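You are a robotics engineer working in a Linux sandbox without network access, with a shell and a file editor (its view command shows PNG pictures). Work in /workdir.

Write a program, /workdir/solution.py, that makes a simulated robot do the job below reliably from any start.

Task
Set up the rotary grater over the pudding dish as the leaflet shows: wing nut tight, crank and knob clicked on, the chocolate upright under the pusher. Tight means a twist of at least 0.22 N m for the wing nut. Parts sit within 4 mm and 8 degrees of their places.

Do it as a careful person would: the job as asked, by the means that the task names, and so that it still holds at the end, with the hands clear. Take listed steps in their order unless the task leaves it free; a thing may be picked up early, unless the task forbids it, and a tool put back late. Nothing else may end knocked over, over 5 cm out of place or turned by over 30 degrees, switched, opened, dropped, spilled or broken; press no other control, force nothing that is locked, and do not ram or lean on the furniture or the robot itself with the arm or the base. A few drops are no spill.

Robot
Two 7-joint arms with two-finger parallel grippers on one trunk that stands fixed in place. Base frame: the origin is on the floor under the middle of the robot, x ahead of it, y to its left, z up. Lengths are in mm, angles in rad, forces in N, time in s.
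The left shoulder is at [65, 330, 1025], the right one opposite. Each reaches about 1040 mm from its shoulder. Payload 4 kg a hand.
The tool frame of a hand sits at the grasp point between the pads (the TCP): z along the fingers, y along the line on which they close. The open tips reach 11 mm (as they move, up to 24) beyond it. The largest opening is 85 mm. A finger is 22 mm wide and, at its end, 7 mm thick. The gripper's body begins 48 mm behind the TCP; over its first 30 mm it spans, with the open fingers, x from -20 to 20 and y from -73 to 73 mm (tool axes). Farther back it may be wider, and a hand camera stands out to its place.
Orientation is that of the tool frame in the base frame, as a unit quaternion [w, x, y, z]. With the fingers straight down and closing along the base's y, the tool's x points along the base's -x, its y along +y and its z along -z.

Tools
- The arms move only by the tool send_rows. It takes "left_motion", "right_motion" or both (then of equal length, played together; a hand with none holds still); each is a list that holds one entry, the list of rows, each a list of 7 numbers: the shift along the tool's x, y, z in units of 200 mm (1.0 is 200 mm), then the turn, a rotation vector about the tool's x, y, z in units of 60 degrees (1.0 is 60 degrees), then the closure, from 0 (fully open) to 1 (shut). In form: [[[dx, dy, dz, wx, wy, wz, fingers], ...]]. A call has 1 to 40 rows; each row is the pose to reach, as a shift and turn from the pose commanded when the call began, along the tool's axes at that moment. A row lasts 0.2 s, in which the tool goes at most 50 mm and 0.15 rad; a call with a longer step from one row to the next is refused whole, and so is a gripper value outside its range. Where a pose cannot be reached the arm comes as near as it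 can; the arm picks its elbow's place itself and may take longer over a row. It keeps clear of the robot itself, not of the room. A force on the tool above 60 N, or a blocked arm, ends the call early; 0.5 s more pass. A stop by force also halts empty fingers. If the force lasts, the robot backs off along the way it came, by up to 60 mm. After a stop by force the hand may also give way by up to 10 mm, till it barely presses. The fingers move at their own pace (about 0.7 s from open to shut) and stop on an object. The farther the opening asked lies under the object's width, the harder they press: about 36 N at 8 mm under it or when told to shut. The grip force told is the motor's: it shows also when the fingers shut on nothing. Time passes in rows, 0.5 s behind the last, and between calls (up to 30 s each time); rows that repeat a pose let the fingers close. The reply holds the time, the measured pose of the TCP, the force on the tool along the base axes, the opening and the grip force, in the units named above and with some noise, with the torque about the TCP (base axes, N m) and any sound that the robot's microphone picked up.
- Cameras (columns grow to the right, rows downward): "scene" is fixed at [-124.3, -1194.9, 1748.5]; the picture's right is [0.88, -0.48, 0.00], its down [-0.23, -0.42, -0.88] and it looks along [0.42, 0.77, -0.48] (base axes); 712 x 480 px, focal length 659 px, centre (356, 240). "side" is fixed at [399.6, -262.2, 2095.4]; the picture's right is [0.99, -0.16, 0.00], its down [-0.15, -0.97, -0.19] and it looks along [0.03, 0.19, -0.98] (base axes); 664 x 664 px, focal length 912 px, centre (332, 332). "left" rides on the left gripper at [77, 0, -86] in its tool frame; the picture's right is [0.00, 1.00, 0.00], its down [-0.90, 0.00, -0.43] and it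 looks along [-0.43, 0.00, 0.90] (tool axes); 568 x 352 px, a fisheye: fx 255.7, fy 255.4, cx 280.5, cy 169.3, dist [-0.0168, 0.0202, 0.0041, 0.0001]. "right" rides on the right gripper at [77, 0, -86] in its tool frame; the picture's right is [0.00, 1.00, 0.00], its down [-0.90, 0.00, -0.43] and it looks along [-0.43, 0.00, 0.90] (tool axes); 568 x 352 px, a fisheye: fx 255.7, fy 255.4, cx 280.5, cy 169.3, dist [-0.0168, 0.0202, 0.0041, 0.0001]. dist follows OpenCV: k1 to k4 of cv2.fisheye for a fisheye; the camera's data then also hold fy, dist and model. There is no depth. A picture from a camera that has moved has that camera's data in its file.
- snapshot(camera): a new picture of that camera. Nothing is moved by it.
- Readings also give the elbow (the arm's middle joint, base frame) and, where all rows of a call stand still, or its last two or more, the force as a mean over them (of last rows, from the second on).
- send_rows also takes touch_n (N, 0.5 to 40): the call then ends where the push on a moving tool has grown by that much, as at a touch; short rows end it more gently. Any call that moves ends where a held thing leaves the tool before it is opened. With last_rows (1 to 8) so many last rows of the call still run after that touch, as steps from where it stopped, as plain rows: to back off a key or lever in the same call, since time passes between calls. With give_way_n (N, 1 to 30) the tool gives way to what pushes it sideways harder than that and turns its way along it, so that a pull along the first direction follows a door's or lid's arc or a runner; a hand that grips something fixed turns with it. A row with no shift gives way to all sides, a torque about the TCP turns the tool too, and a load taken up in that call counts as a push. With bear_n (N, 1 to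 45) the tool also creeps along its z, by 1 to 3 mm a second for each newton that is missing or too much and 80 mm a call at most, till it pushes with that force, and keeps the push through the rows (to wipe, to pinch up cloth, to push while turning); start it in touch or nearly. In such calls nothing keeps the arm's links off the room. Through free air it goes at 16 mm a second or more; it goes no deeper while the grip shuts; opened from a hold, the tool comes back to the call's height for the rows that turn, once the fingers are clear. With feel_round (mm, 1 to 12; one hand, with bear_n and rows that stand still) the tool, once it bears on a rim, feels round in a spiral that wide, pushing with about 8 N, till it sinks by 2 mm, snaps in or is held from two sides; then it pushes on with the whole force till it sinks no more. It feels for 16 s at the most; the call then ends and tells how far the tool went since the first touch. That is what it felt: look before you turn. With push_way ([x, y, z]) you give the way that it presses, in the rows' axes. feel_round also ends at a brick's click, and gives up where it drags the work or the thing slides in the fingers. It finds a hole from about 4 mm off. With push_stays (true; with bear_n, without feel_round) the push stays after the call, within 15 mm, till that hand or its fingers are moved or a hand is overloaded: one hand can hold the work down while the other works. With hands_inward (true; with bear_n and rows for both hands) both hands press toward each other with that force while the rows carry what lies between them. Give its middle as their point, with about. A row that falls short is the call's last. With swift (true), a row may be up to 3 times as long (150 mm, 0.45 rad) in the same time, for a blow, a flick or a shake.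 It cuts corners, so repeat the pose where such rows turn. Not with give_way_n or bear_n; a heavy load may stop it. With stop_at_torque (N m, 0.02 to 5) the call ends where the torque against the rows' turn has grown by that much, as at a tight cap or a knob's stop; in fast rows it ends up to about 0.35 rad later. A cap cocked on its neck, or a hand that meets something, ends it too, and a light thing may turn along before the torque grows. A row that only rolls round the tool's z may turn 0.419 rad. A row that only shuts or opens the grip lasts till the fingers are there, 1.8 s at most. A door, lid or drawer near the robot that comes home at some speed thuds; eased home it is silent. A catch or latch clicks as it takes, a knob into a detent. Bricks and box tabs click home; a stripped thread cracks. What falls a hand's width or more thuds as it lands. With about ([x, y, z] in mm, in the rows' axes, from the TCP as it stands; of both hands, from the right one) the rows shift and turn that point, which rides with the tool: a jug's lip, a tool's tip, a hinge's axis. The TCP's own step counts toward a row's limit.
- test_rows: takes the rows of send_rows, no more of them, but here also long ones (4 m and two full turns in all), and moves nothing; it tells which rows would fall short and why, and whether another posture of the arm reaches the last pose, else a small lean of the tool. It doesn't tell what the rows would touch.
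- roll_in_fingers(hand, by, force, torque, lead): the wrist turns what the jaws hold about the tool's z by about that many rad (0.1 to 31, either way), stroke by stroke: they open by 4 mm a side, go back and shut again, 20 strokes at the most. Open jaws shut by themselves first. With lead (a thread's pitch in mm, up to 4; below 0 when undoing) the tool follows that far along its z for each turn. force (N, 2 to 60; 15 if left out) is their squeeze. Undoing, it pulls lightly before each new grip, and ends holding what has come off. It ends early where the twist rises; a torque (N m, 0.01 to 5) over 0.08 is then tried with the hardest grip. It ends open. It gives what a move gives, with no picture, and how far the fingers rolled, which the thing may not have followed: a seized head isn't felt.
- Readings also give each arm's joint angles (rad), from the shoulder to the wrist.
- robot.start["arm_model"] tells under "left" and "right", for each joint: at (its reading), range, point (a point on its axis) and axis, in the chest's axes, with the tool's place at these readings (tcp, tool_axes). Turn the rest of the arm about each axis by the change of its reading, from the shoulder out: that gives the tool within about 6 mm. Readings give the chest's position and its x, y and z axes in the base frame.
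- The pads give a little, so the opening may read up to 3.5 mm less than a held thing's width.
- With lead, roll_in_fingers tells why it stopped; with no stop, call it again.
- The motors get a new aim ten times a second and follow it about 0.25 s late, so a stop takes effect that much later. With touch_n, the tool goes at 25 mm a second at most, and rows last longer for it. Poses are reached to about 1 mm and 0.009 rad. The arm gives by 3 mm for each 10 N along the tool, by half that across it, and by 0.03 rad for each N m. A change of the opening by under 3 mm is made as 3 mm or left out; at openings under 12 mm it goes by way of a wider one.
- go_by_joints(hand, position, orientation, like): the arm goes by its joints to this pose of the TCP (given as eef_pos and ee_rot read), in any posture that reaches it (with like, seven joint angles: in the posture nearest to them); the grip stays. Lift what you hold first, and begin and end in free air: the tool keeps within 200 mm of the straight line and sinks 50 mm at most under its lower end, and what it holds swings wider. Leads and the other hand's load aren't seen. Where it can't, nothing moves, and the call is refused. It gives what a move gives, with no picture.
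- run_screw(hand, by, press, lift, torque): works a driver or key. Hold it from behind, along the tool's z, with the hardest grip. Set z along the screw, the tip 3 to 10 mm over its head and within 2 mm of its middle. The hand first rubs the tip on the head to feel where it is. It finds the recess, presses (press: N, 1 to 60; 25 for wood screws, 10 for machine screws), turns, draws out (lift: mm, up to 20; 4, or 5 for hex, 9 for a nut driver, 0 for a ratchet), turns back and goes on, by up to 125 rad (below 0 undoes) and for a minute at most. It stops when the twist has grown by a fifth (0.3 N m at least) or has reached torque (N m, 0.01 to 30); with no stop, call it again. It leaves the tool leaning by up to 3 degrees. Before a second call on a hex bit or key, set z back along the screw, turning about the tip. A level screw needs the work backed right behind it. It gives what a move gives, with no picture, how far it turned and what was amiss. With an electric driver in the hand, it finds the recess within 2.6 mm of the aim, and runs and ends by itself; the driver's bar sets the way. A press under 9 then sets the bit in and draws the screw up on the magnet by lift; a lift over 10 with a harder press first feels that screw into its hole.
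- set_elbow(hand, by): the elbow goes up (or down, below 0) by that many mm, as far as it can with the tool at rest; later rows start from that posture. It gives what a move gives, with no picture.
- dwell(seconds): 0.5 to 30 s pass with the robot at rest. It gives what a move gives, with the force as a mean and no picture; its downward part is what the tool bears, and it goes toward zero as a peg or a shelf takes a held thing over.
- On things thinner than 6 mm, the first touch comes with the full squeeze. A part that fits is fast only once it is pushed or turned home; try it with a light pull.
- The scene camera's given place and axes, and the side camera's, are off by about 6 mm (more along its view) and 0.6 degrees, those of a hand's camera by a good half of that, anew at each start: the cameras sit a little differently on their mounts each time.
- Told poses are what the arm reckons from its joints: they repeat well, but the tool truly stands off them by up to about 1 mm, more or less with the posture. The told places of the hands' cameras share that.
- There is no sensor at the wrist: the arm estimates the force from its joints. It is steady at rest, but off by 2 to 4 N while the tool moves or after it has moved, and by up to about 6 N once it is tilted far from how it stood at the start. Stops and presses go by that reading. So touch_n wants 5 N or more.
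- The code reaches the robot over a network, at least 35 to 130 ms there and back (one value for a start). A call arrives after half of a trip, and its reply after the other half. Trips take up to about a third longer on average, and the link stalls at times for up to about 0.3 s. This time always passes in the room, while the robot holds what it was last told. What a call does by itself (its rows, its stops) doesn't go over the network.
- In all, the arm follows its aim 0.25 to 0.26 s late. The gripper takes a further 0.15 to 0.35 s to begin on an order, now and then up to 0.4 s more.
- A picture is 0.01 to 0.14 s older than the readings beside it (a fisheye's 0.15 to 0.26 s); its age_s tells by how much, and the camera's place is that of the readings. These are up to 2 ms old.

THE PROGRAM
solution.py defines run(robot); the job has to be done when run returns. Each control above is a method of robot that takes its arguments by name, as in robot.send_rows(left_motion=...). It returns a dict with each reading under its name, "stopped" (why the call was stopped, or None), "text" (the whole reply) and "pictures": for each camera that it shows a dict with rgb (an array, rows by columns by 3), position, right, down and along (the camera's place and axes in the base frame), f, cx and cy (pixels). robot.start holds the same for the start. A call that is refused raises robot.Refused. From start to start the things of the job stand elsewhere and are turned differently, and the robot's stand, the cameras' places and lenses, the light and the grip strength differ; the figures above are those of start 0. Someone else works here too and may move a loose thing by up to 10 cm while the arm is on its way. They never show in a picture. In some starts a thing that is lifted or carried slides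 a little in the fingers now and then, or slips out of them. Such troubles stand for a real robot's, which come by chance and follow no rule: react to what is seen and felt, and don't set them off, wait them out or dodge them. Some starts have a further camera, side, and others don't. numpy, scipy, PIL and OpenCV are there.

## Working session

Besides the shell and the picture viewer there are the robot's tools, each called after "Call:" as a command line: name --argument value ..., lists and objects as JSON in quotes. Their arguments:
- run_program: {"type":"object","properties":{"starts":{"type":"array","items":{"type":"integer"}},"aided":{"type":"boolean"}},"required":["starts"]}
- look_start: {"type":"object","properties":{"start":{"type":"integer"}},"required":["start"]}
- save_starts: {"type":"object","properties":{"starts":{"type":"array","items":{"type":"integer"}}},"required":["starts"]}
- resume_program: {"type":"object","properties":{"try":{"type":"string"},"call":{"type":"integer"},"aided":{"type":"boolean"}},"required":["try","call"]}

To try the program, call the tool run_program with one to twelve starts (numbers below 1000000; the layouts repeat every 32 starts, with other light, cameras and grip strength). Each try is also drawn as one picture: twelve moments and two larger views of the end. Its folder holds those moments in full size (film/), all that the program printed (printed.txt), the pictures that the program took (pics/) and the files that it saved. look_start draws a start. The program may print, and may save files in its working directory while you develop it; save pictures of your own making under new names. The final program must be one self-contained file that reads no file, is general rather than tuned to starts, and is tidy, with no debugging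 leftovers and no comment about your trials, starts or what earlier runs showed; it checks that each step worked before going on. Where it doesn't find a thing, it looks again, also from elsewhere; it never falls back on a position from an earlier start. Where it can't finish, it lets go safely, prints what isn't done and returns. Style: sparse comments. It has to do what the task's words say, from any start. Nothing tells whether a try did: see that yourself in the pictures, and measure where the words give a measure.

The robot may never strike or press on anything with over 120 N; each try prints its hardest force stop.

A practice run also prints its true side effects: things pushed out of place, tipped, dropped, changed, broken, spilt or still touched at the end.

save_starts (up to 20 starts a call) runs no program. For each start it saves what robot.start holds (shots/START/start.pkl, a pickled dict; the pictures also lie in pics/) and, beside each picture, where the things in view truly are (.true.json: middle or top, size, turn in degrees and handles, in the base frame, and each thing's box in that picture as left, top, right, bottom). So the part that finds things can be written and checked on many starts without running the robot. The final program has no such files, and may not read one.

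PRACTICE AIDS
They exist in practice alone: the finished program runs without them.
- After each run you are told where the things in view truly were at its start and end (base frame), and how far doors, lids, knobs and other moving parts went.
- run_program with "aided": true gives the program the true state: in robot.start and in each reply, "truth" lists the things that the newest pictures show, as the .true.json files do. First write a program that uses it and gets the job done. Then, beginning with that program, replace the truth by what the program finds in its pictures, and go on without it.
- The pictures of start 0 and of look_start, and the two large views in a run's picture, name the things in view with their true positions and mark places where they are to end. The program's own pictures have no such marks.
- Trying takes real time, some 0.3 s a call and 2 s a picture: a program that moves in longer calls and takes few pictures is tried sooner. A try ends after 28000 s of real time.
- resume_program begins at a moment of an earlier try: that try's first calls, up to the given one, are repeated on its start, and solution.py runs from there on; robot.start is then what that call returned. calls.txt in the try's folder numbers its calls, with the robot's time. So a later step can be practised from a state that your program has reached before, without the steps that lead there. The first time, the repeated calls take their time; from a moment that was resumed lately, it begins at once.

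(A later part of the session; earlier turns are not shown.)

Call:
run_program --starts '[2,3,5,8,9,11,12,13,19,20,23,26]' --aided true

```text
start 2: the program ran to its end; ended at 1004 s after 464 calls; force stops 0; side effects: gr drum is still touched; gr knob is still touched; picture: runs/031_start2/film.png
truly, at the start (base frame, mm): grater base middle [549.0, 18.0, 927.0], turned -90.0 degrees; grater housing middle [498.0, 187.0, 965.0], turned 140.0 degrees; thick washer middle [434.0, -8.0, 904.0], turned -149.0 degrees; pudding dish middle [606.0, 202.0, 918.0], turned -70.0 degrees; grater drum middle [692.0, 93.0, 929.0], turned -112.0 degrees; grater hopper middle [709.0, -66.0, 920.0], turned 108.0 degrees; chocolate chunk middle [675.0, 0.0, 915.0], turned 171.0 degrees; grater pusher middle [710.0, -169.0, 928.0], turned -167.0 degrees; wing nut middle [639.0, -97.0, 909.0], turned 87.0 degrees; grater crank middle [560.0, -171.0, 915.0], turned 49.0 degrees; crank knob middle [439.0, -96.0, 912.0], turned -74.0 degrees
truly, at the end (base frame, mm): grater base middle [548.0, 18.0, 927.0], turned -90.0 degrees; grater housing middle [542.0, -15.0, 983.0], turned -89.0 degrees; thick washer middle [506.0, -12.0, 929.0], turned -150.0 degrees; pudding dish middle [564.0, 55.0, 927.0], turned 158.0 degrees; grater drum middle [564.0, -15.0, 1007.0], turned 1.0 degrees; grater hopper middle [709.0, -66.0, 920.0], turned 108.0 degrees; chocolate chunk middle [675.0, 0.0, 915.0], turned 171.0 degrees; grater pusher middle [710.0, -169.0, 928.0], turned -167.0 degrees; wing nut middle [506.0, -12.0, 944.0], turned -152.0 degrees; grater crank middle [577.0, -62.0, 987.0], turned 1.0 degrees; crank knob middle [583.0, -104.0, 957.0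], turned -174.0 degrees; drum rest middle [693.0, 95.0, 906.0], turned -103.0 degrees; top left drawer unit drawer middle [628.0, 8.0, 780.0], slid to 0.0 (shut 0.0, open 470.0); grater leaflet middle [856.0, 19.0, 1033.0], turned -89.0 degrees; small burner cap middle [619.0, -402.0, 931.0], turned -90.0 degrees; small burner crown middle [619.0, -402.0, 923.0], turned -90.0 degrees
truly, parts that move: oven mode dial turns from 0 (shut) to 270 (open) degrees: 0 at the start, 0 to 0 on the way, 0 at the end; front left knob turns from 0 (shut) to 160 (open) degrees: 0 at the start, 0 to 0 on the way, 0 at the end; top left drawer unit drawer slides from 0 (shut) to 470 (open) mm: 0 at the start, 0 to 0 on the way, 0 at the end; fridge door turns from 0 (shut) to 112 (open) degrees: 0 at the start, 0 to 0 on the way, 0 at the end; second left drawer unit drawer slides from 0 (shut) to 470 (open) mm: 0 at the start, 0 to 0 on the way, 0 at the end; back left knob turns from 0 (shut) to 160 (open) degrees: 0 at the start, 0 to 0 on the way, 0 at the end
trying again: stopped (left hand): the arm was blocked (forearm on something outside); the commanded pose is now the measured one
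trying again: the knob doesn't go in
trying again: the knob doesn't go in
trying again: the knob doesn't click on
trying again: the knob doesn't click on
trying again: the knob doesn't go in
CAP
calls 464 real 1157 loose {'hopper', 'knob', 'pusher', 'chocolate'}

start 3: the program ran to its end; ended at 957 s after 470 calls; force stops 0; side effects: none; picture: runs/031_start3/film.png
truly, at the start (base frame, mm): grater base middle [511.0, 71.0, 927.0], turned -95.0 degrees; grater housing middle [558.0, 249.0, 965.0], turned 77.0 degrees; thick washer middle [494.0, -75.0, 904.0], turned -10.0 degrees; pudding dish middle [696.0, 243.0, 918.0], turned -88.0 degrees; grater drum middle [704.0, 143.0, 929.0], turned -98.0 degrees; grater hopper middle [637.0, -33.0, 920.0], turned 56.0 degrees; chocolate chunk middle [448.0, -97.0, 915.0], turned 61.0 degrees; grater pusher middle [723.0, -151.0, 928.0], turned -176.0 degrees; wing nut middle [524.0, -131.0, 909.0], turned 62.0 degrees; grater crank middle [596.0, -131.0, 915.0], turned -107.0 degrees; crank knob middle [619.0, 75.0, 912.0], turned 142.0 degrees; small burner cap middle [619.0, -352.0, 931.0], turned -90.0 degrees; front left knob middle [493.0, -424.0, 921.0], turned to 0.0 degrees (shut 0.0, open 160.0); small burner crown middle [619.0, -352.0, 923.0], turned -90.0 degrees; pan support middle [619.0, -352.0, 931.0], turned -90.0 degrees; oven mode dial middle [385.0, -329.0, 808.0], turned to 0.0 degrees (shut 0.0, open 270.0)
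truly, at the end (base frame, mm): grater base middle [510.0, 71.0, 927.0], turned -95.0 degrees; grater housing middle [501.0, 40.0, 983.0], turned -95.0 degrees; thick washer middle [465.0, 46.0, 929.0], turned -42.0 degrees; pudding dish middle [529.0, 108.0, 927.0], turned 113.0 degrees; grater drum middle [523.0, 38.0, 1007.0], turned -6.0 degrees; grater hopper middle [523.0, 40.0, 1057.0], turned 85.0 degrees; chocolate chunk middle [525.0, 42.0, 1045.0], turned 84.0 degrees; grater pusher middle [521.0, 40.0, 1088.0], turned -95.0 degrees; wing nut middle [465.0, 45.0, 944.0], turned 137.0 degrees; grater crank middle [520.0, -9.0, 984.0], turned -9.0 degrees; crank knob middle [521.0, -21.0, 957.0], turned -5.0 degrees; fridge door middle [361.0, 631.0, 1262.0], turned to 0.0 degrees (shut 0.0, open 112.0); oven mode dial middle [385.0, -329.0, 808.0], turned to 0.0 degrees (shut 0.0, open 270.0); front left knob middle [493.0, -424.0, 921.0], turned to 0.0 degrees (shut 0.0, open 160.0); back left knob middle [493.0, -477.0, 921.0], turned to 0.0 degrees (shut 0.0, open 160.0)
truly, parts that move: front left knob turns from 0 (shut) to 160 (open) degrees: 0 at the start, 0 to 0 on the way, 0 at the end; oven mode dial turns from 0 (shut) to 270 (open) degrees: 0 at the start, 0 to 0 on the way, 0 at the end; top left drawer unit drawer slides from 0 (shut) to 470 (open) mm: 0 at the start, 0 to 0 on the way, 0 at the end; back left knob turns from 0 (shut) to 160 (open) degrees: 0 at the start, 0 to 0 on the way, 0 at the end; fridge door turns from 0 (shut) to 112 (open) degrees: 0 at the start, 0 to 0 on the way, 0 at the end; second left drawer unit drawer slides from 0 (shut) to 470 (open) mm: 0 at the start, 0 to 0 on the way, 0 at the end
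calls 470 real 1001 loose set()

start 5: the program ran to its end; ended at 859 s after 447 calls; force stops 0; side effects: none; picture: runs/031_start5/film.png
truly, at the start (base frame, mm): grater base middle [477.0, 141.0, 927.0], turned -84.0 degrees; grater housing middle [545.0, 316.0, 965.0], turned -114.0 degrees; thick washer middle [656.0, 98.0, 904.0], turned 78.0 degrees; pudding dish middle [661.0, 295.0, 918.0], turned 4.0 degrees; grater drum middle [652.0, 182.0, 929.0], turned -88.0 degrees; grater hopper middle [574.0, -26.0, 920.0], turned -158.0 degrees; chocolate chunk middle [658.0, 26.0, 915.0], turned 112.0 degrees; grater pusher middle [393.0, -7.0, 928.0], turned 49.0 degrees; wing nut middle [453.0, -21.0, 909.0], turned -32.0 degrees; grater crank middle [649.0, -112.0, 915.0], turned 151.0 degrees; crank knob middle [527.0, -106.0, 912.0], turned -94.0 degrees; small burner cap middle [569.0, -302.0, 931.0], turned -90.0 degrees; small burner crown middle [569.0, -302.0, 923.0], turned -90.0 degrees; pan support middle [569.0, -302.0, 931.0], turned -90.0 degrees; front left knob middle [443.0, -374.0, 921.0], turned to 0.0 degrees (shut 0.0, open 160.0); back left knob middle [443.0, -427.0, 921.0], turned to 0.0 degrees (shut 0.0, open 160.0)
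truly, at the end (base frame, mm): grater base middle [476.0, 141.0, 927.0], turned -85.0 degrees; grater housing middle [473.0, 108.0, 983.0], turned -85.0 degrees; thick washer middle [437.0, 107.0, 929.0], turned 19.0 degrees; pudding dish middle [489.0, 181.0, 927.0], turned -114.0 degrees; grater drum middle [495.0, 111.0, 1007.0], turned 4.0 degrees; grater hopper middle [495.0, 113.0, 1057.0], turned -85.0 degrees; chocolate chunk middle [496.0, 113.0, 1045.0], turned 101.0 degrees; grater pusher middle [496.0, 114.0, 1088.0], turned 95.0 degrees; wing nut middle [437.0, 107.0, 944.0], turned 147.0 degrees; grater crank middle [500.0, 64.0, 984.0], turned -4.0 degrees; crank knob middle [502.0, 52.0, 956.0], turned 180.0 degrees; front left knob middle [443.0, -374.0, 921.0], turned to 0.0 degrees (shut 0.0, open 160.0); oven mode dial middle [335.0, -279.0, 808.0], turned to 0.0 degrees (shut 0.0, open 270.0); back left knob middle [443.0, -427.0, 921.0], turned to 0.0 degrees (shut 0.0, open 160.0); fridge door middle [311.0, 681.0, 1262.0], turned to 0.0 degrees (shut 0.0, open 112.0)
truly, parts that move: front left knob turns from 0 (shut) to 160 (open) degrees: 0 at the start, 0 to 0 on the way, 0 at the end; back left knob turns from 0 (shut) to 160 (open) degrees: 0 at the start, 0 to 0 on the way, 0 at the end; oven mode dial turns from 0 (shut) to 270 (open) degrees: 0 at the start, 0 to 0 on the way, 0 at the end; top left drawer unit drawer slides from 0 (shut) to 470 (open) mm: 0 at the start, 0 to 0 on the way, 0 at the end; fridge door turns from 0 (shut) to 112 (open) degrees: 0 at the start, 0 to 0 on the way, 0 at the end; second left drawer unit drawer slides from 0 (shut) to 470 (open) mm: 0 at the start, 0 to 0 on the way, 0 at the end
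trying again: the drum doesn't go in
trying again: the drum doesn't go in
calls 447 real 941 loose set()

start 8: the program ran to its end; ended at 227 s after 118 calls; force stops 0; side effects: gr nut is still touched; picture: runs/031_start8/film.png
truly, at the start (base frame, mm): grater base middle [554.0, -70.0, 927.0], turned -89.0 degrees; grater housing middle [494.0, 109.0, 965.0], turned 46.0 degrees; thick washer middle [438.0, -141.0, 904.0], turned -169.0 degrees; pudding dish middle [615.0, 146.0, 918.0], turned -146.0 degrees; grater drum middle [695.0, 4.0, 929.0], turned -99.0 degrees; grater hopper middle [693.0, -99.0, 920.0], turned -100.0 degrees; chocolate chunk middle [700.0, -237.0, 915.0], turned -153.0 degrees; grater pusher middle [639.0, -265.0, 928.0], turned 107.0 degrees; wing nut middle [480.0, -197.0, 909.0], turned -76.0 degrees; grater crank middle [564.0, -234.0, 915.0], turned -13.0 degrees; crank knob middle [440.0, -70.0, 912.0], turned 110.0 degrees; drum rest middle [695.0, 7.0, 906.0], turned -90.0 degrees; small burner cap middle [619.0, -452.0, 931.0], turned -90.0 degrees; front left knob middle [493.0, -524.0, 921.0], turned to 0.0 degrees (shut 0.0, open 160.0); small burner crown middle [619.0, -452.0, 923.0], turned -90.0 degrees; pan support middle [619.0, -452.0, 931.0], turned -90.0 degrees
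truly, at the end (base frame, mm): grater base middle [554.0, -70.0, 927.0], turned -89.0 degrees; grater housing middle [549.0, -102.0, 983.0], turned -89.0 degrees; thick washer middle [513.0, -102.0, 929.0], turned -162.0 degrees; pudding dish middle [615.0, 146.0, 918.0], turned -146.0 degrees; grater drum middle [695.0, 4.0, 929.0], turned -99.0 degrees; grater hopper middle [693.0, -99.0, 920.0], turned -100.0 degrees; chocolate chunk middle [700.0, -237.0, 915.0], turned -153.0 degrees; grater pusher middle [639.0, -265.0, 928.0], turned 107.0 degrees; wing nut middle [515.0, -102.0, 967.0], turned -12.0 degrees; grater crank middle [564.0, -234.0, 915.0], turned -13.0 degrees; crank knob middle [440.0, -70.0, 912.0], turned 110.0 degrees; drum rest middle [695.0, 7.0, 906.0], turned -90.0 degrees; top left drawer unit drawer middle [628.0, -42.0, 780.0], slid to 0.0 (shut 0.0, open 470.0); fridge door middle [361.0, 531.0, 1262.0], turned to 0.0 degrees (shut 0.0, open 112.0); grater leaflet middle [853.0, -40.0, 1033.0], turned -88.0 degrees; small burner cap middle [619.0, -452.0, 931.0], turned -90.0 degrees
truly, parts that move: front left knob turns from 0 (shut) to 160 (open) degrees: 0 at the start, 0 to 0 on the way, 0 at the end; oven mode dial turns from 0 (shut) to 270 (open) degrees: 0 at the start, 0 to 0 on the way, 0 at the end; top left drawer unit drawer slides from 0 (shut) to 470 (open) mm: 0 at the start, 0 to 0 on the way, 0 at the end; back left knob turns from 0 (shut) to 160 (open) degrees: 0 at the start, 0 to 0 on the way, 0 at the end; fridge door turns from 0 (shut) to 112 (open) degrees: 0 at the start, 0 to 0 on the way, 0 at the end; second left drawer unit drawer slides from 0 (shut) to 470 (open) mm: 0 at the start, 0 to 0 on the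 way, 0 at the end
trying again: the base isn't where it was
trying again: the left arm finds no place to look from
trying again: the left arm finds no place to look from
trying again: the left arm finds no place to look from
trying again: the left arm finds no place to look from
trying again: the left arm finds no place to look from
CAP
calls 118 real 287 loose {'dish', 'nut', 'crank', 'hopper', 'chocolate', 'knob', 'drum', 'pusher'}

start 9: the program ran to its end; ended at 341 s after 209 calls; force stops 0; side effects: gr spacer is still touched; picture: runs/031_start9/film.png
truly, at the start (base frame, mm): grater base middle [520.0, -47.0, 927.0], turned -88.0 degrees; grater housing middle [450.0, 159.0, 965.0], turned -90.0 degrees; thick washer middle [432.0, 75.0, 904.0], turned 27.0 degrees; pudding dish middle [630.0, 165.0, 918.0], turned -178.0 degrees; grater drum middle [645.0, 59.0, 929.0], turned -102.0 degrees; grater hopper middle [409.0, -179.0, 920.0], turned 169.0 degrees; chocolate chunk middle [669.0, -80.0, 915.0], turned -85.0 degrees; grater pusher middle [626.0, -174.0, 928.0], turned 109.0 degrees; wing nut middle [527.0, -244.0, 909.0], turned -107.0 degrees; grater crank middle [597.0, -247.0, 915.0], turned -140.0 degrees; crank knob middle [493.0, -189.0, 918.0], turned -101.0 degrees; small burner cap middle [569.0, -452.0, 931.0], turned -90.0 degrees; small burner crown middle [569.0, -452.0, 923.0], turned -90.0 degrees; pan support middle [569.0, -452.0, 931.0], turned -90.0 degrees; front left knob middle [443.0, -524.0, 921.0], turned to 0.0 degrees (shut 0.0, open 160.0); drum rest middle [645.0, 62.0, 906.0], turned -93.0 degrees
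truly, at the end (base frame, mm): grater base middle [520.0, -47.0, 927.0], turned -88.0 degrees; grater housing middle [515.0, -80.0, 983.0], turned -88.0 degrees; thick washer middle [479.0, -79.0, 962.0], turned 21.0 degrees; pudding dish middle [630.0, 165.0, 918.0], turned -178.0 degrees; grater drum middle [645.0, 59.0, 929.0], turned -102.0 degrees; grater hopper middle [409.0, -179.0, 920.0], turned 169.0 degrees; chocolate chunk middle [669.0, -80.0, 915.0], turned -85.0 degrees; grater pusher middle [626.0, -174.0, 928.0], turned 109.0 degrees; wing nut middle [527.0, -244.0, 909.0], turned -107.0 degrees; grater crank middle [597.0, -247.0, 915.0], turned -140.0 degrees; crank knob middle [493.0, -189.0, 918.0], turned -101.0 degrees; top left drawer unit drawer middle [578.0, -42.0, 780.0], slid to 0.0 (shut 0.0, open 470.0); drum rest middle [645.0, 62.0, 906.0], turned -93.0 degrees; grater leaflet middle [808.0, -36.0, 1033.0], turned -89.0 degrees; second left drawer unit drawer middle [578.0, -42.0, 636.0], slid to 0.0 (shut 0.0, open 470.0); small burner cap middle [569.0, -452.0, 931.0], turned -90.0 degrees
truly, parts that move: front left knob turns from 0 (shut) to 160 (open) degrees: 0 at the start, 0 to 0 on the way, 0 at the end; oven mode dial turns from 0 (shut) to 270 (open) degrees: 0 at the start, 0 to 0 on the way, 0 at the end; top left drawer unit drawer slides from 0 (shut) to 470 (open) mm: 0 at the start, 0 to 0 on the way, 0 at the end; fridge door turns from 0 (shut) to 112 (open) degrees: 0 at the start, 0 to 0 on the way, 0 at the end; second left drawer unit drawer slides from 0 (shut) to 470 (open) mm: 0 at the start, 0 to 0 on the way, 0 at the end
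trying again: the base isn't where it was
trying again: the base isn't where it was
trying again: the base isn't where it was
trying again: the base isn't where it was
trying again: the base isn't where it was
trying again: the base isn't where it was
CAP
calls 209 real 389 loose {'knob', 'chocolate', 'nut', 'hopper', 'washer', 'drum', 'dish', 'crank', 'pusher'}

start 11: the program ran to its end; ended at 406 s after 200 calls; force stops 0; side effects: none; picture: runs/031_start11/film.png
truly, at the start (base frame, mm): grater base middle [487.0, 20.0, 927.0], turned -89.0 degrees; grater housing middle [392.0, 191.0, 965.0], turned -164.0 degrees; thick washer middle [674.0, 123.0, 904.0], turned -155.0 degrees; pudding dish middle [662.0, 211.0, 918.0], turned -166.0 degrees; grater drum middle [658.0, 40.0, 929.0], turned -64.0 degrees; grater hopper middle [461.0, -177.0, 920.0], turned -97.0 degrees; chocolate chunk middle [559.0, -149.0, 915.0], turned 116.0 degrees; grater pusher middle [642.0, -129.0, 928.0], turned 104.0 degrees; wing nut middle [406.0, -153.0, 909.0], turned 86.0 degrees; grater crank middle [601.0, -199.0, 915.0], turned -178.0 degrees; crank knob middle [585.0, -73.0, 912.0], turned 90.0 degrees; drum rest middle [656.0, 42.0, 906.0], turned -56.0 degrees; small burner cap middle [569.0, -402.0, 931.0], turned -90.0 degrees; small burner crown middle [569.0, -402.0, 923.0], turned -90.0 degrees; pan support middle [569.0, -402.0, 931.0], turned -90.0 degrees
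truly, at the end (base frame, mm): grater base middle [483.0, 19.0, 927.0], turned -89.0 degrees; grater housing middle [477.0, -14.0, 983.0], turned -90.0 degrees; thick washer middle [442.0, -13.0, 929.0], turned 145.0 degrees; pudding dish middle [662.0, 211.0, 918.0], turned -166.0 degrees; grater drum middle [658.0, 40.0, 929.0], turned -64.0 degrees; grater hopper middle [461.0, -177.0, 920.0], turned -97.0 degrees; chocolate chunk middle [559.0, -149.0, 915.0], turned 116.0 degrees; grater pusher middle [642.0, -129.0, 928.0], turned 104.0 degrees; wing nut middle [441.0, -12.0, 947.0], turned -44.0 degrees; grater crank middle [601.0, -199.0, 915.0], turned -178.0 degrees; crank knob middle [592.0, -73.0, 912.0], turned 9.0 degrees; drum rest middle [656.0, 42.0, 906.0], turned -56.0 degrees; top left drawer unit drawer middle [578.0, 8.0, 780.0], slid to 0.0 (shut 0.0, open 470.0); second left drawer unit drawer middle [578.0, 8.0, 636.0], slid to 0.0 (shut 0.0, open 470.0); grater leaflet middle [825.0, -8.0, 1033.0], turned -89.0 degrees; oven mode dial middle [335.0, -379.0, 808.0], turned to 0.0 degrees (shut 0.0, open 270.0)
truly, parts that move: oven mode dial turns from 0 (shut) to 270 (open) degrees: 0 at the start, 0 to 0 on the way, 0 at the end; front left knob turns from 0 (shut) to 160 (open) degrees: 0 at the start, 0 to 0 on the way, 0 at the end; back left knob turns from 0 (shut) to 160 (open) degrees: 0 at the start, 0 to 0 on the way, 0 at the end; top left drawer unit drawer slides from 0 (shut) to 470 (open) mm: 0 at the start, 0 to 0 on the way, 0 at the end; fridge door turns from 0 (shut) to 112 (open) degrees: 0 at the start, 0 to 0 on the way, 0 at the end; second left drawer unit drawer slides from 0 (shut) to 470 (open) mm: 0 at the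 start, 0 to 0 on the way, 0 at the end
trying again: the housing has slipped out of the fingers
trying again: the housing doesn't go in
me)(**kw)
             ~~~~~~~~~~~~~~~~~~^^^^^^
    return self._answer()
           ~~~~~~~~~~~~^^
Refused: row 1 steps farther than a row can; nothing moved

calls 199 real 467 loose {'drum', 'pusher', 'dish', 'chocolate', 'hopper', 'crank', 'knob'}

start 12: the program ran to its end; ended at 195 s after 94 calls; force stops 0; side effects: none; picture: runs/031_start12/film.png
truly, at the start (base frame, mm): grater base middle [499.0, 118.0, 927.0], turned -90.0 degrees; grater housing middle [425.0, 272.0, 965.0], turned 73.0 degrees; thick washer middle [416.0, 347.0, 904.0], turned 68.0 degrees; pudding dish middle [561.0, 276.0, 918.0], turned -104.0 degrees; grater drum middle [649.0, 206.0, 929.0], turned -94.0 degrees; grater hopper middle [629.0, -60.0, 920.0], turned 123.0 degrees; chocolate chunk middle [641.0, 325.0, 915.0], turned -136.0 degrees; grater pusher middle [670.0, 114.0, 928.0], turned 142.0 degrees; wing nut middle [605.0, 75.0, 909.0], turned 91.0 degrees; grater crank middle [514.0, -75.0, 915.0], turned -66.0 degrees; crank knob middle [406.0, -67.0, 912.0], turned -159.0 degrees; small burner cap middle [569.0, -302.0, 931.0], turned -90.0 degrees; small burner crown middle [569.0, -302.0, 923.0], turned -90.0 degrees; pan support middle [569.0, -302.0, 931.0], turned -90.0 degrees; fridge door middle [311.0, 681.0, 1262.0], turned to 0.0 degrees (shut 0.0, open 112.0); front left knob middle [443.0, -374.0, 921.0], turned to 0.0 degrees (shut 0.0, open 160.0)
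truly, at the end (base frame, mm): grater base middle [499.0, 118.0, 927.0], turned -90.0 degrees; grater housing middle [493.0, 86.0, 983.0], turned -90.0 degrees; thick washer middle [416.0, 347.0, 904.0], turned 68.0 degrees; pudding dish middle [561.0, 276.0, 918.0], turned -104.0 degrees; grater drum middle [649.0, 206.0, 929.0], turned -94.0 degrees; grater hopper middle [629.0, -60.0, 920.0], turned 123.0 degrees; chocolate chunk middle [641.0, 325.0, 915.0], turned -136.0 degrees; grater pusher middle [670.0, 114.0, 928.0], turned 142.0 degrees; wing nut middle [605.0, 75.0, 909.0], turned 91.0 degrees; grater crank middle [514.0, -75.0, 915.0], turned -66.0 degrees; crank knob middle [406.0, -67.0, 912.0], turned -159.0 degrees; drum rest middle [649.0, 209.0, 906.0], turned -85.0 degrees; grater leaflet middle [811.0, 134.0, 1033.0], turned -89.0 degrees; top left drawer unit drawer middle [578.0, 108.0, 780.0], slid to 0.0 (shut 0.0, open 470.0); front left knob middle [443.0, -374.0, 921.0], turned to 0.0 degrees (shut 0.0, open 160.0); oven mode dial middle [335.0, -279.0, 808.0], turned to 0.0 degrees (shut 0.0, open 270.0)
truly, parts that move: fridge door turns from 0 (shut) to 112 (open) degrees: 0 at the start, 0 to 0 on the way, 0 at the end; front left knob turns from 0 (shut) to 160 (open) degrees: 0 at the start, 0 to 0 on the way, 0 at the end; back left knob turns from 0 (shut) to 160 (open) degrees: 0 at the start, 0 to 0 on the way, 0 at the end; oven mode dial turns from 0 (shut) to 270 (open) degrees: 0 at the start, 0 to 0 on the way, 0 at the end; top left drawer unit drawer slides from 0 (shut) to 470 (open) mm: 0 at the start, 0 to 0 on the way, 0 at the end; second left drawer unit drawer slides from 0 (shut) to 470 (open) mm: 0 at the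 start, 0 to 0 on the way, 0 at the end
 ~~~~~~~~~~~~~~^^^^^^
  File "solution.py", line 1970, in g
    try: r = f(self, *a, **k)
             ~^^^^^^^^^^^^^^^
  File "solution.py", line 1646, in next_move
    raise Lost(f"there is no way to bring the {name} to its place")
<run_path>.Lost: there is no way to bring the washer to its place

calls 94 real 240 loose {'washer', 'knob', 'dish', 'nut', 'crank', 'chocolate', 'pusher', 'drum', 'hopper'}

start 13: the program ran to its end; ended at 223 s after 119 calls; force stops 0; side effects: none; picture: runs/031_start13/film.png
truly, at the start (base frame, mm): grater base middle [499.0, 18.0, 927.0], turned -90.0 degrees; grater housing middle [474.0, 184.0, 965.0], turned -146.0 degrees; thick washer middle [615.0, 1.0, 904.0], turned 94.0 degrees; pudding dish middle [635.0, 208.0, 918.0], turned -90.0 degrees; grater drum middle [612.0, 106.0, 929.0], turned -103.0 degrees; grater hopper middle [558.0, -125.0, 920.0], turned 176.0 degrees; chocolate chunk middle [681.0, 135.0, 915.0], turned 13.0 degrees; grater pusher middle [656.0, -119.0, 928.0], turned 114.0 degrees; wing nut middle [557.0, 223.0, 909.0], turned -97.0 degrees; grater crank middle [464.0, -190.0, 915.0], turned 90.0 degrees; crank knob middle [513.0, -209.0, 912.0], turned 137.0 degrees; fridge door middle [311.0, 581.0, 1262.0], turned to 0.0 degrees (shut 0.0, open 112.0); small burner cap middle [569.0, -402.0, 931.0], turned -90.0 degrees; small burner crown middle [569.0, -402.0, 923.0], turned -90.0 degrees; pan support middle [569.0, -402.0, 931.0], turned -90.0 degrees; front left knob middle [443.0, -474.0, 921.0], turned to 0.0 degrees (shut 0.0, open 160.0)
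truly, at the end (base frame, mm): grater base middle [499.0, 18.0, 927.0], turned -90.0 degrees; grater housing middle [493.0, -14.0, 983.0], turned -90.0 degrees; thick washer middle [457.0, -12.0, 929.0], turned -11.0 degrees; pudding dish middle [635.0, 208.0, 918.0], turned -90.0 degrees; grater drum middle [612.0, 106.0, 929.0], turned -103.0 degrees; grater hopper middle [558.0, -125.0, 920.0], turned 176.0 degrees; chocolate chunk middle [681.0, 135.0, 915.0], turned 13.0 degrees; grater pusher middle [656.0, -119.0, 928.0], turned 114.0 degrees; wing nut middle [557.0, 223.0, 909.0], turned -97.0 degrees; grater crank middle [464.0, -190.0, 915.0], turned 90.0 degrees; crank knob middle [513.0, -209.0, 912.0], turned 137.0 degrees; drum rest middle [612.0, 109.0, 906.0], turned -95.0 degrees; top left drawer unit drawer middle [578.0, 8.0, 780.0], slid to 0.0 (shut 0.0, open 470.0); fridge door middle [311.0, 581.0, 1262.0], turned to 0.0 degrees (shut 0.0, open 112.0); second left drawer unit drawer middle [578.0, 8.0, 636.0], slid to 0.0 (shut 0.0, open 470.0); grater leaflet middle [828.0, 14.0, 1033.0], turned -89.0 degrees
truly, parts that move: fridge door turns from 0 (shut) to 112 (open) degrees: 0 at the start, 0 to 0 on the way, 0 at the end; front left knob turns from 0 (shut) to 160 (open) degrees: 0 at the start, 0 to 0 on the way, 0 at the end; oven mode dial turns from 0 (shut) to 270 (open) degrees: 0 at the start, 0 to 0 on the way, 0 at the end; back left knob turns from 0 (shut) to 160 (open) degrees: 0 at the start, 0 to 0 on the way, 0 at the end; top left drawer unit drawer slides from 0 (shut) to 470 (open) mm: 0 at the start, 0 to 0 on the way, 0 at the end; second left drawer unit drawer slides from 0 (shut) to 470 (open) mm: 0 at the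 start, 0 to 0 on the way, 0 at the end
    ~~~~~~~~~~~~~~^^^^^^
  File "solution.py", line 1970, in g
    try: r = f(self, *a, **k)
             ~^^^^^^^^^^^^^^^
  File "solution.py", line 1646, in next_move
    raise Lost(f"there is no way to bring the {name} to its place")
<run_path>.Lost: there is no way to bring the nut to its place

calls 119 real 289 loose {'hopper', 'pusher', 'crank', 'knob', 'drum', 'chocolate', 'nut', 'dish'}

start 19: the program ran to its end; ended at 313 s after 159 calls; force stops 0; side effects: none; picture: runs/031_start19/film.png
truly, at the start (base frame, mm): grater base middle [499.0, 18.0, 927.0], turned -90.0 degrees; grater housing middle [483.0, 188.0, 965.0], turned -35.0 degrees; thick washer middle [407.0, -100.0, 904.0], turned 173.0 degrees; pudding dish middle [598.0, 210.0, 918.0], turned -93.0 degrees; grater drum middle [640.0, 107.0, 929.0], turned -100.0 degrees; grater hopper middle [653.0, -66.0, 920.0], turned -56.0 degrees; chocolate chunk middle [616.0, 25.0, 915.0], turned -49.0 degrees; grater pusher middle [650.0, -185.0, 928.0], turned -167.0 degrees; wing nut middle [385.0, 75.0, 909.0], turned 65.0 degrees; grater crank middle [520.0, -162.0, 915.0], turned 56.0 degrees; crank knob middle [454.0, -127.0, 912.0], turned -73.0 degrees; small burner cap middle [569.0, -402.0, 931.0], turned -90.0 degrees; fridge door middle [311.0, 581.0, 1262.0], turned to 0.0 degrees (shut 0.0, open 112.0); drum rest middle [640.0, 110.0, 906.0], turned -91.0 degrees; small burner crown middle [569.0, -402.0, 923.0], turned -90.0 degrees; pan support middle [569.0, -402.0, 931.0], turned -90.0 degrees
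truly, at the end (base frame, mm): grater base middle [498.0, 18.0, 927.0], turned -90.0 degrees; grater housing middle [492.0, -15.0, 983.0], turned -90.0 degrees; thick washer middle [456.0, -13.0, 929.0], turned -174.0 degrees; pudding dish middle [598.0, 210.0, 918.0], turned -93.0 degrees; grater drum middle [640.0, 107.0, 929.0], turned -100.0 degrees; grater hopper middle [653.0, -66.0, 920.0], turned -56.0 degrees; chocolate chunk middle [616.0, 25.0, 915.0], turned -49.0 degrees; grater pusher middle [650.0, -185.0, 928.0], turned -167.0 degrees; wing nut middle [456.0, -12.0, 945.0], turned 24.0 degrees; grater crank middle [520.0, -162.0, 915.0], turned 56.0 degrees; crank knob middle [454.0, -127.0, 912.0], turned -73.0 degrees; top left drawer unit drawer middle [578.0, 8.0, 780.0], slid to 0.0 (shut 0.0, open 470.0); drum rest middle [640.0, 110.0, 906.0], turned -91.0 degrees; fridge door middle [311.0, 581.0, 1262.0], turned to 0.0 degrees (shut 0.0, open 112.0); grater leaflet middle [801.0, 11.0, 1033.0], turned -91.0 degrees; second left drawer unit drawer middle [578.0, 8.0, 636.0], slid to 0.0 (shut 0.0, open 470.0)
truly, parts that move: fridge door turns from 0 (shut) to 112 (open) degrees: 0 at the start, 0 to 0 on the way, 0 at the end; oven mode dial turns from 0 (shut) to 270 (open) degrees: 0 at the start, 0 to 0 on the way, 0 at the end; front left knob turns from 0 (shut) to 160 (open) degrees: 0 at the start, 0 to 0 on the way, 0 at the end; back left knob turns from 0 (shut) to 160 (open) degrees: 0 at the start, 0 to 0 on the way, 0 at the end; top left drawer unit drawer slides from 0 (shut) to 470 (open) mm: 0 at the start, 0 to 0 on the way, 0 at the end; second left drawer unit drawer slides from 0 (shut) to 470 (open) mm: 0 at the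 start, 0 to 0 on the way, 0 at the end
me)(**kw)
             ~~~~~~~~~~~~~~~~~~^^^^^^
    return self._answer()
           ~~~~~~~~~~~~^^
Refused: row 1 steps farther than a row can; nothing moved

calls 158 real 391 loose {'chocolate', 'drum', 'crank', 'dish', 'knob', 'hopper', 'pusher'}

start 20: the program ran to its end; ended at 860 s after 449 calls; force stops 0; side effects: none; picture: runs/031_start20/film.png
truly, at the start (base frame, mm): grater base middle [551.0, 105.0, 927.0], turned -87.0 degrees; grater housing middle [553.0, 275.0, 965.0], turned -134.0 degrees; thick washer middle [440.0, 150.0, 904.0], turned 81.0 degrees; pudding dish middle [680.0, 308.0, 918.0], turned -95.0 degrees; grater drum middle [695.0, 199.0, 929.0], turned -85.0 degrees; grater hopper middle [482.0, -53.0, 920.0], turned -129.0 degrees; chocolate chunk middle [608.0, -128.0, 915.0], turned -54.0 degrees; grater pusher middle [702.0, -54.0, 928.0], turned 73.0 degrees; wing nut middle [580.0, -31.0, 909.0], turned -134.0 degrees; grater crank middle [671.0, 27.0, 915.0], turned 123.0 degrees; crank knob middle [447.0, 63.0, 912.0], turned -17.0 degrees; front left knob middle [493.0, -374.0, 921.0], turned to 0.0 degrees (shut 0.0, open 160.0); oven mode dial middle [385.0, -279.0, 808.0], turned to 0.0 degrees (shut 0.0, open 270.0); small burner cap middle [619.0, -302.0, 931.0], turned -90.0 degrees; small burner crown middle [619.0, -302.0, 923.0], turned -90.0 degrees; pan support middle [619.0, -302.0, 931.0], turned -90.0 degrees
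truly, at the end (base frame, mm): grater base middle [549.0, 106.0, 927.0], turned -89.0 degrees; grater housing middle [544.0, 74.0, 983.0], turned -88.0 degrees; thick washer middle [508.0, 76.0, 929.0], turned 70.0 degrees; pudding dish middle [563.0, 145.0, 927.0], turned 138.0 degrees; grater drum middle [566.0, 75.0, 1007.0], turned 1.0 degrees; grater hopper middle [566.0, 77.0, 1057.0], turned -88.0 degrees; chocolate chunk middle [567.0, 73.0, 1044.0], turned 2.0 degrees; grater pusher middle [568.0, 78.0, 1087.0], turned 92.0 degrees; wing nut middle [508.0, 75.0, 944.0], turned 31.0 degrees; grater crank middle [568.0, 28.0, 983.0], turned 0.0 degrees; crank knob middle [570.0, 16.0, 956.0], turned -179.0 degrees; oven mode dial middle [385.0, -279.0, 808.0], turned to 0.0 degrees (shut 0.0, open 270.0); front left knob middle [493.0, -374.0, 921.0], turned to 0.0 degrees (shut 0.0, open 160.0); back left knob middle [493.0, -427.0, 921.0], turned to 0.0 degrees (shut 0.0, open 160.0)
truly, parts that move: front left knob turns from 0 (shut) to 160 (open) degrees: 0 at the start, 0 to 0 on the way, 0 at the end; oven mode dial turns from 0 (shut) to 270 (open) degrees: 0 at the start, 0 to 0 on the way, 0 at the end; back left knob turns from 0 (shut) to 160 (open) degrees: 0 at the start, 0 to 0 on the way, 0 at the end; top left drawer unit drawer slides from 0 (shut) to 470 (open) mm: 0 at the start, 0 to 0 on the way, 0 at the end; fridge door turns from 0 (shut) to 112 (open) degrees: 0 at the start, 0 to 0 on the way, 0 at the end; second left drawer unit drawer slides from 0 (shut) to 470 (open) mm: 0 at the start, 0 to 0 on the way, 0 at the end
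trying again: the hopper isn't where it was
calls 449 real 870 loose set()

start 23: the program ran to its end; ended at 434 s after 208 calls; force stops 0; side effects: none; picture: runs/031_start23/film.png
truly, at the start (base frame, mm): grater base middle [508.0, 0.0, 927.0], turned 96.0 degrees; grater housing middle [435.0, 185.0, 965.0], turned -140.0 degrees; thick washer middle [409.0, -72.0, 904.0], turned 84.0 degrees; pudding dish middle [550.0, 188.0, 918.0], turned 4.0 degrees; grater drum middle [645.0, 112.0, 929.0], turned -96.0 degrees; grater hopper middle [666.0, 11.0, 920.0], turned -126.0 degrees; chocolate chunk middle [387.0, -145.0, 915.0], turned -50.0 degrees; grater pusher middle [661.0, -212.0, 928.0], turned 54.0 degrees; wing nut middle [643.0, -90.0, 909.0], turned 75.0 degrees; grater crank middle [573.0, -185.0, 915.0], turned -102.0 degrees; crank knob middle [449.0, -135.0, 912.0], turned 8.0 degrees; small burner cap middle [569.0, -402.0, 931.0], turned -90.0 degrees; small burner crown middle [569.0, -402.0, 923.0], turned -90.0 degrees; pan support middle [569.0, -402.0, 931.0], turned -90.0 degrees; front left knob middle [443.0, -474.0, 921.0], turned to 0.0 degrees (shut 0.0, open 160.0); drum rest middle [645.0, 115.0, 906.0], turned -88.0 degrees
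truly, at the end (base frame, mm): grater base middle [521.0, 1.0, 927.0], turned -91.0 degrees; grater housing middle [515.0, -31.0, 983.0], turned -91.0 degrees; thick washer middle [479.0, -28.0, 929.0], turned 87.0 degrees; pudding dish middle [550.0, 188.0, 918.0], turned 4.0 degrees; grater drum middle [645.0, 112.0, 929.0], turned -96.0 degrees; grater hopper middle [666.0, 11.0, 920.0], turned -126.0 degrees; chocolate chunk middle [387.0, -145.0, 915.0], turned -50.0 degrees; grater pusher middle [661.0, -212.0, 928.0], turned 54.0 degrees; wing nut middle [479.0, -28.0, 945.0], turned -156.0 degrees; grater crank middle [573.0, -185.0, 915.0], turned -102.0 degrees; crank knob middle [449.0, -135.0, 912.0], turned 8.0 degrees; top left drawer unit drawer middle [578.0, 8.0, 780.0], slid to 0.0 (shut 0.0, open 470.0); drum rest middle [645.0, 115.0, 906.0], turned -88.0 degrees; grater leaflet middle [816.0, 18.0, 1033.0], turned -90.0 degrees; second left drawer unit drawer middle [578.0, 8.0, 636.0], slid to 0.0 (shut 0.0, open 470.0); fridge door middle [311.0, 581.0, 1262.0], turned to 0.0 degrees (shut 0.0, open 112.0)
truly, parts that move: front left knob turns from 0 (shut) to 160 (open) degrees: 0 at the start, 0 to 0 on the way, 0 at the end; oven mode dial turns from 0 (shut) to 270 (open) degrees: 0 at the start, 0 to 0 on the way, 0 at the end; back left knob turns from 0 (shut) to 160 (open) degrees: 0 at the start, 0 to 0 on the way, 0 at the end; top left drawer unit drawer slides from 0 (shut) to 470 (open) mm: 0 at the start, 0 to 0 on the way, 0 at the end; fridge door turns from 0 (shut) to 112 (open) degrees: 0 at the start, 0 to 0 on the way, 0 at the end; second left drawer unit drawer slides from 0 (shut) to 470 (open) mm: 0 at the start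, 0 to 0 on the way, 0 at the end
trying again: the nut doesn't go in
me)(**kw)
             ~~~~~~~~~~~~~~~~~~^^^^^^
    return self._answer()
           ~~~~~~~~~~~~^^
Refused: row 1 steps farther than a row can; nothing moved

calls 207 real 511 loose {'crank', 'pusher', 'dish', 'hopper', 'chocolate', 'drum', 'knob'}

start 26: the program ran to its end; ended at 1051 s after 508 calls; force stops 0; side effects: gr drum is still touched; gr knob is still touched; picture: runs/031_start26/film.png
truly, at the start (base frame, mm): grater base middle [473.0, 69.0, 927.0], turned -4.0 degrees; grater housing middle [481.0, 236.0, 965.0], turned -121.0 degrees; thick washer middle [380.0, -110.0, 904.0], turned 118.0 degrees; pudding dish middle [659.0, 254.0, 918.0], turned 155.0 degrees; grater drum middle [660.0, 92.0, 929.0], turned -124.0 degrees; grater hopper middle [661.0, -19.0, 920.0], turned -113.0 degrees; chocolate chunk middle [567.0, -39.0, 915.0], turned 96.0 degrees; grater pusher middle [651.0, -148.0, 928.0], turned -18.0 degrees; wing nut middle [574.0, 207.0, 909.0], turned -165.0 degrees; grater crank middle [436.0, -164.0, 915.0], turned -171.0 degrees; crank knob middle [586.0, -103.0, 912.0], turned 5.0 degrees; small burner cap middle [569.0, -352.0, 931.0], turned -90.0 degrees; small burner crown middle [569.0, -352.0, 923.0], turned -90.0 degrees; pan support middle [569.0, -352.0, 931.0], turned -90.0 degrees; front left knob middle [443.0, -424.0, 921.0], turned to 0.0 degrees (shut 0.0, open 160.0); back left knob middle [443.0, -477.0, 921.0], turned to 0.0 degrees (shut 0.0, open 160.0)
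truly, at the end (base frame, mm): grater base middle [478.0, 68.0, 927.0], turned -90.0 degrees; grater housing middle [472.0, 34.0, 983.0], turned -90.0 degrees; thick washer middle [436.0, 39.0, 930.0], turned 129.0 degrees; pudding dish middle [494.0, 107.0, 927.0], turned 40.0 degrees; grater drum middle [494.0, 34.0, 1008.0], turned 2.0 degrees; grater hopper middle [661.0, -19.0, 920.0], turned -113.0 degrees; chocolate chunk middle [567.0, -39.0, 915.0], turned 96.0 degrees; grater pusher middle [651.0, -148.0, 928.0], turned -18.0 degrees; wing nut middle [436.0, 39.0, 944.0], turned 25.0 degrees; grater crank middle [504.0, -13.0, 985.0], turned 4.0 degrees; crank knob middle [494.0, -53.0, 953.0], turned -143.0 degrees; drum rest middle [662.0, 95.0, 906.0], turned -116.0 degrees; top left drawer unit drawer middle [578.0, 58.0, 780.0], slid to 0.0 (shut 0.0, open 470.0); small burner cap middle [569.0, -352.0, 931.0], turned -90.0 degrees; small burner crown middle [569.0, -352.0, 923.0], turned -90.0 degrees; pan support middle [569.0, -352.0, 931.0], turned -90.0 degrees
truly, parts that move: front left knob turns from 0 (shut) to 160 (open) degrees: 0 at the start, 0 to 0 on the way, 0 at the end; back left knob turns from 0 (shut) to 160 (open) degrees: 0 at the start, 0 to 0 on the way, 0 at the end; oven mode dial turns from 0 (shut) to 270 (open) degrees: 0 at the start, 0 to 0 on the way, 0 at the end; top left drawer unit drawer slides from 0 (shut) to 470 (open) mm: 0 at the start, 0 to 0 on the way, 0 at the end; fridge door turns from 0 (shut) to 112 (open) degrees: 0 at the start, 0 to 0 on the way, 0 at the end; second left drawer unit drawer slides from 0 (shut) to 470 (open) mm: 0 at the start, 0 to 0 on the way, 0 at the end
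trying again: the knob doesn't click on
trying again: the knob doesn't click on
trying again: the knob doesn't click on
trying again: the knob doesn't click on
trying again: the knob doesn't click on
trying again: the knob doesn't click on
CAP
calls 508 real 1178 loose {'knob', 'pusher', 'chocolate', 'hopper'}
```

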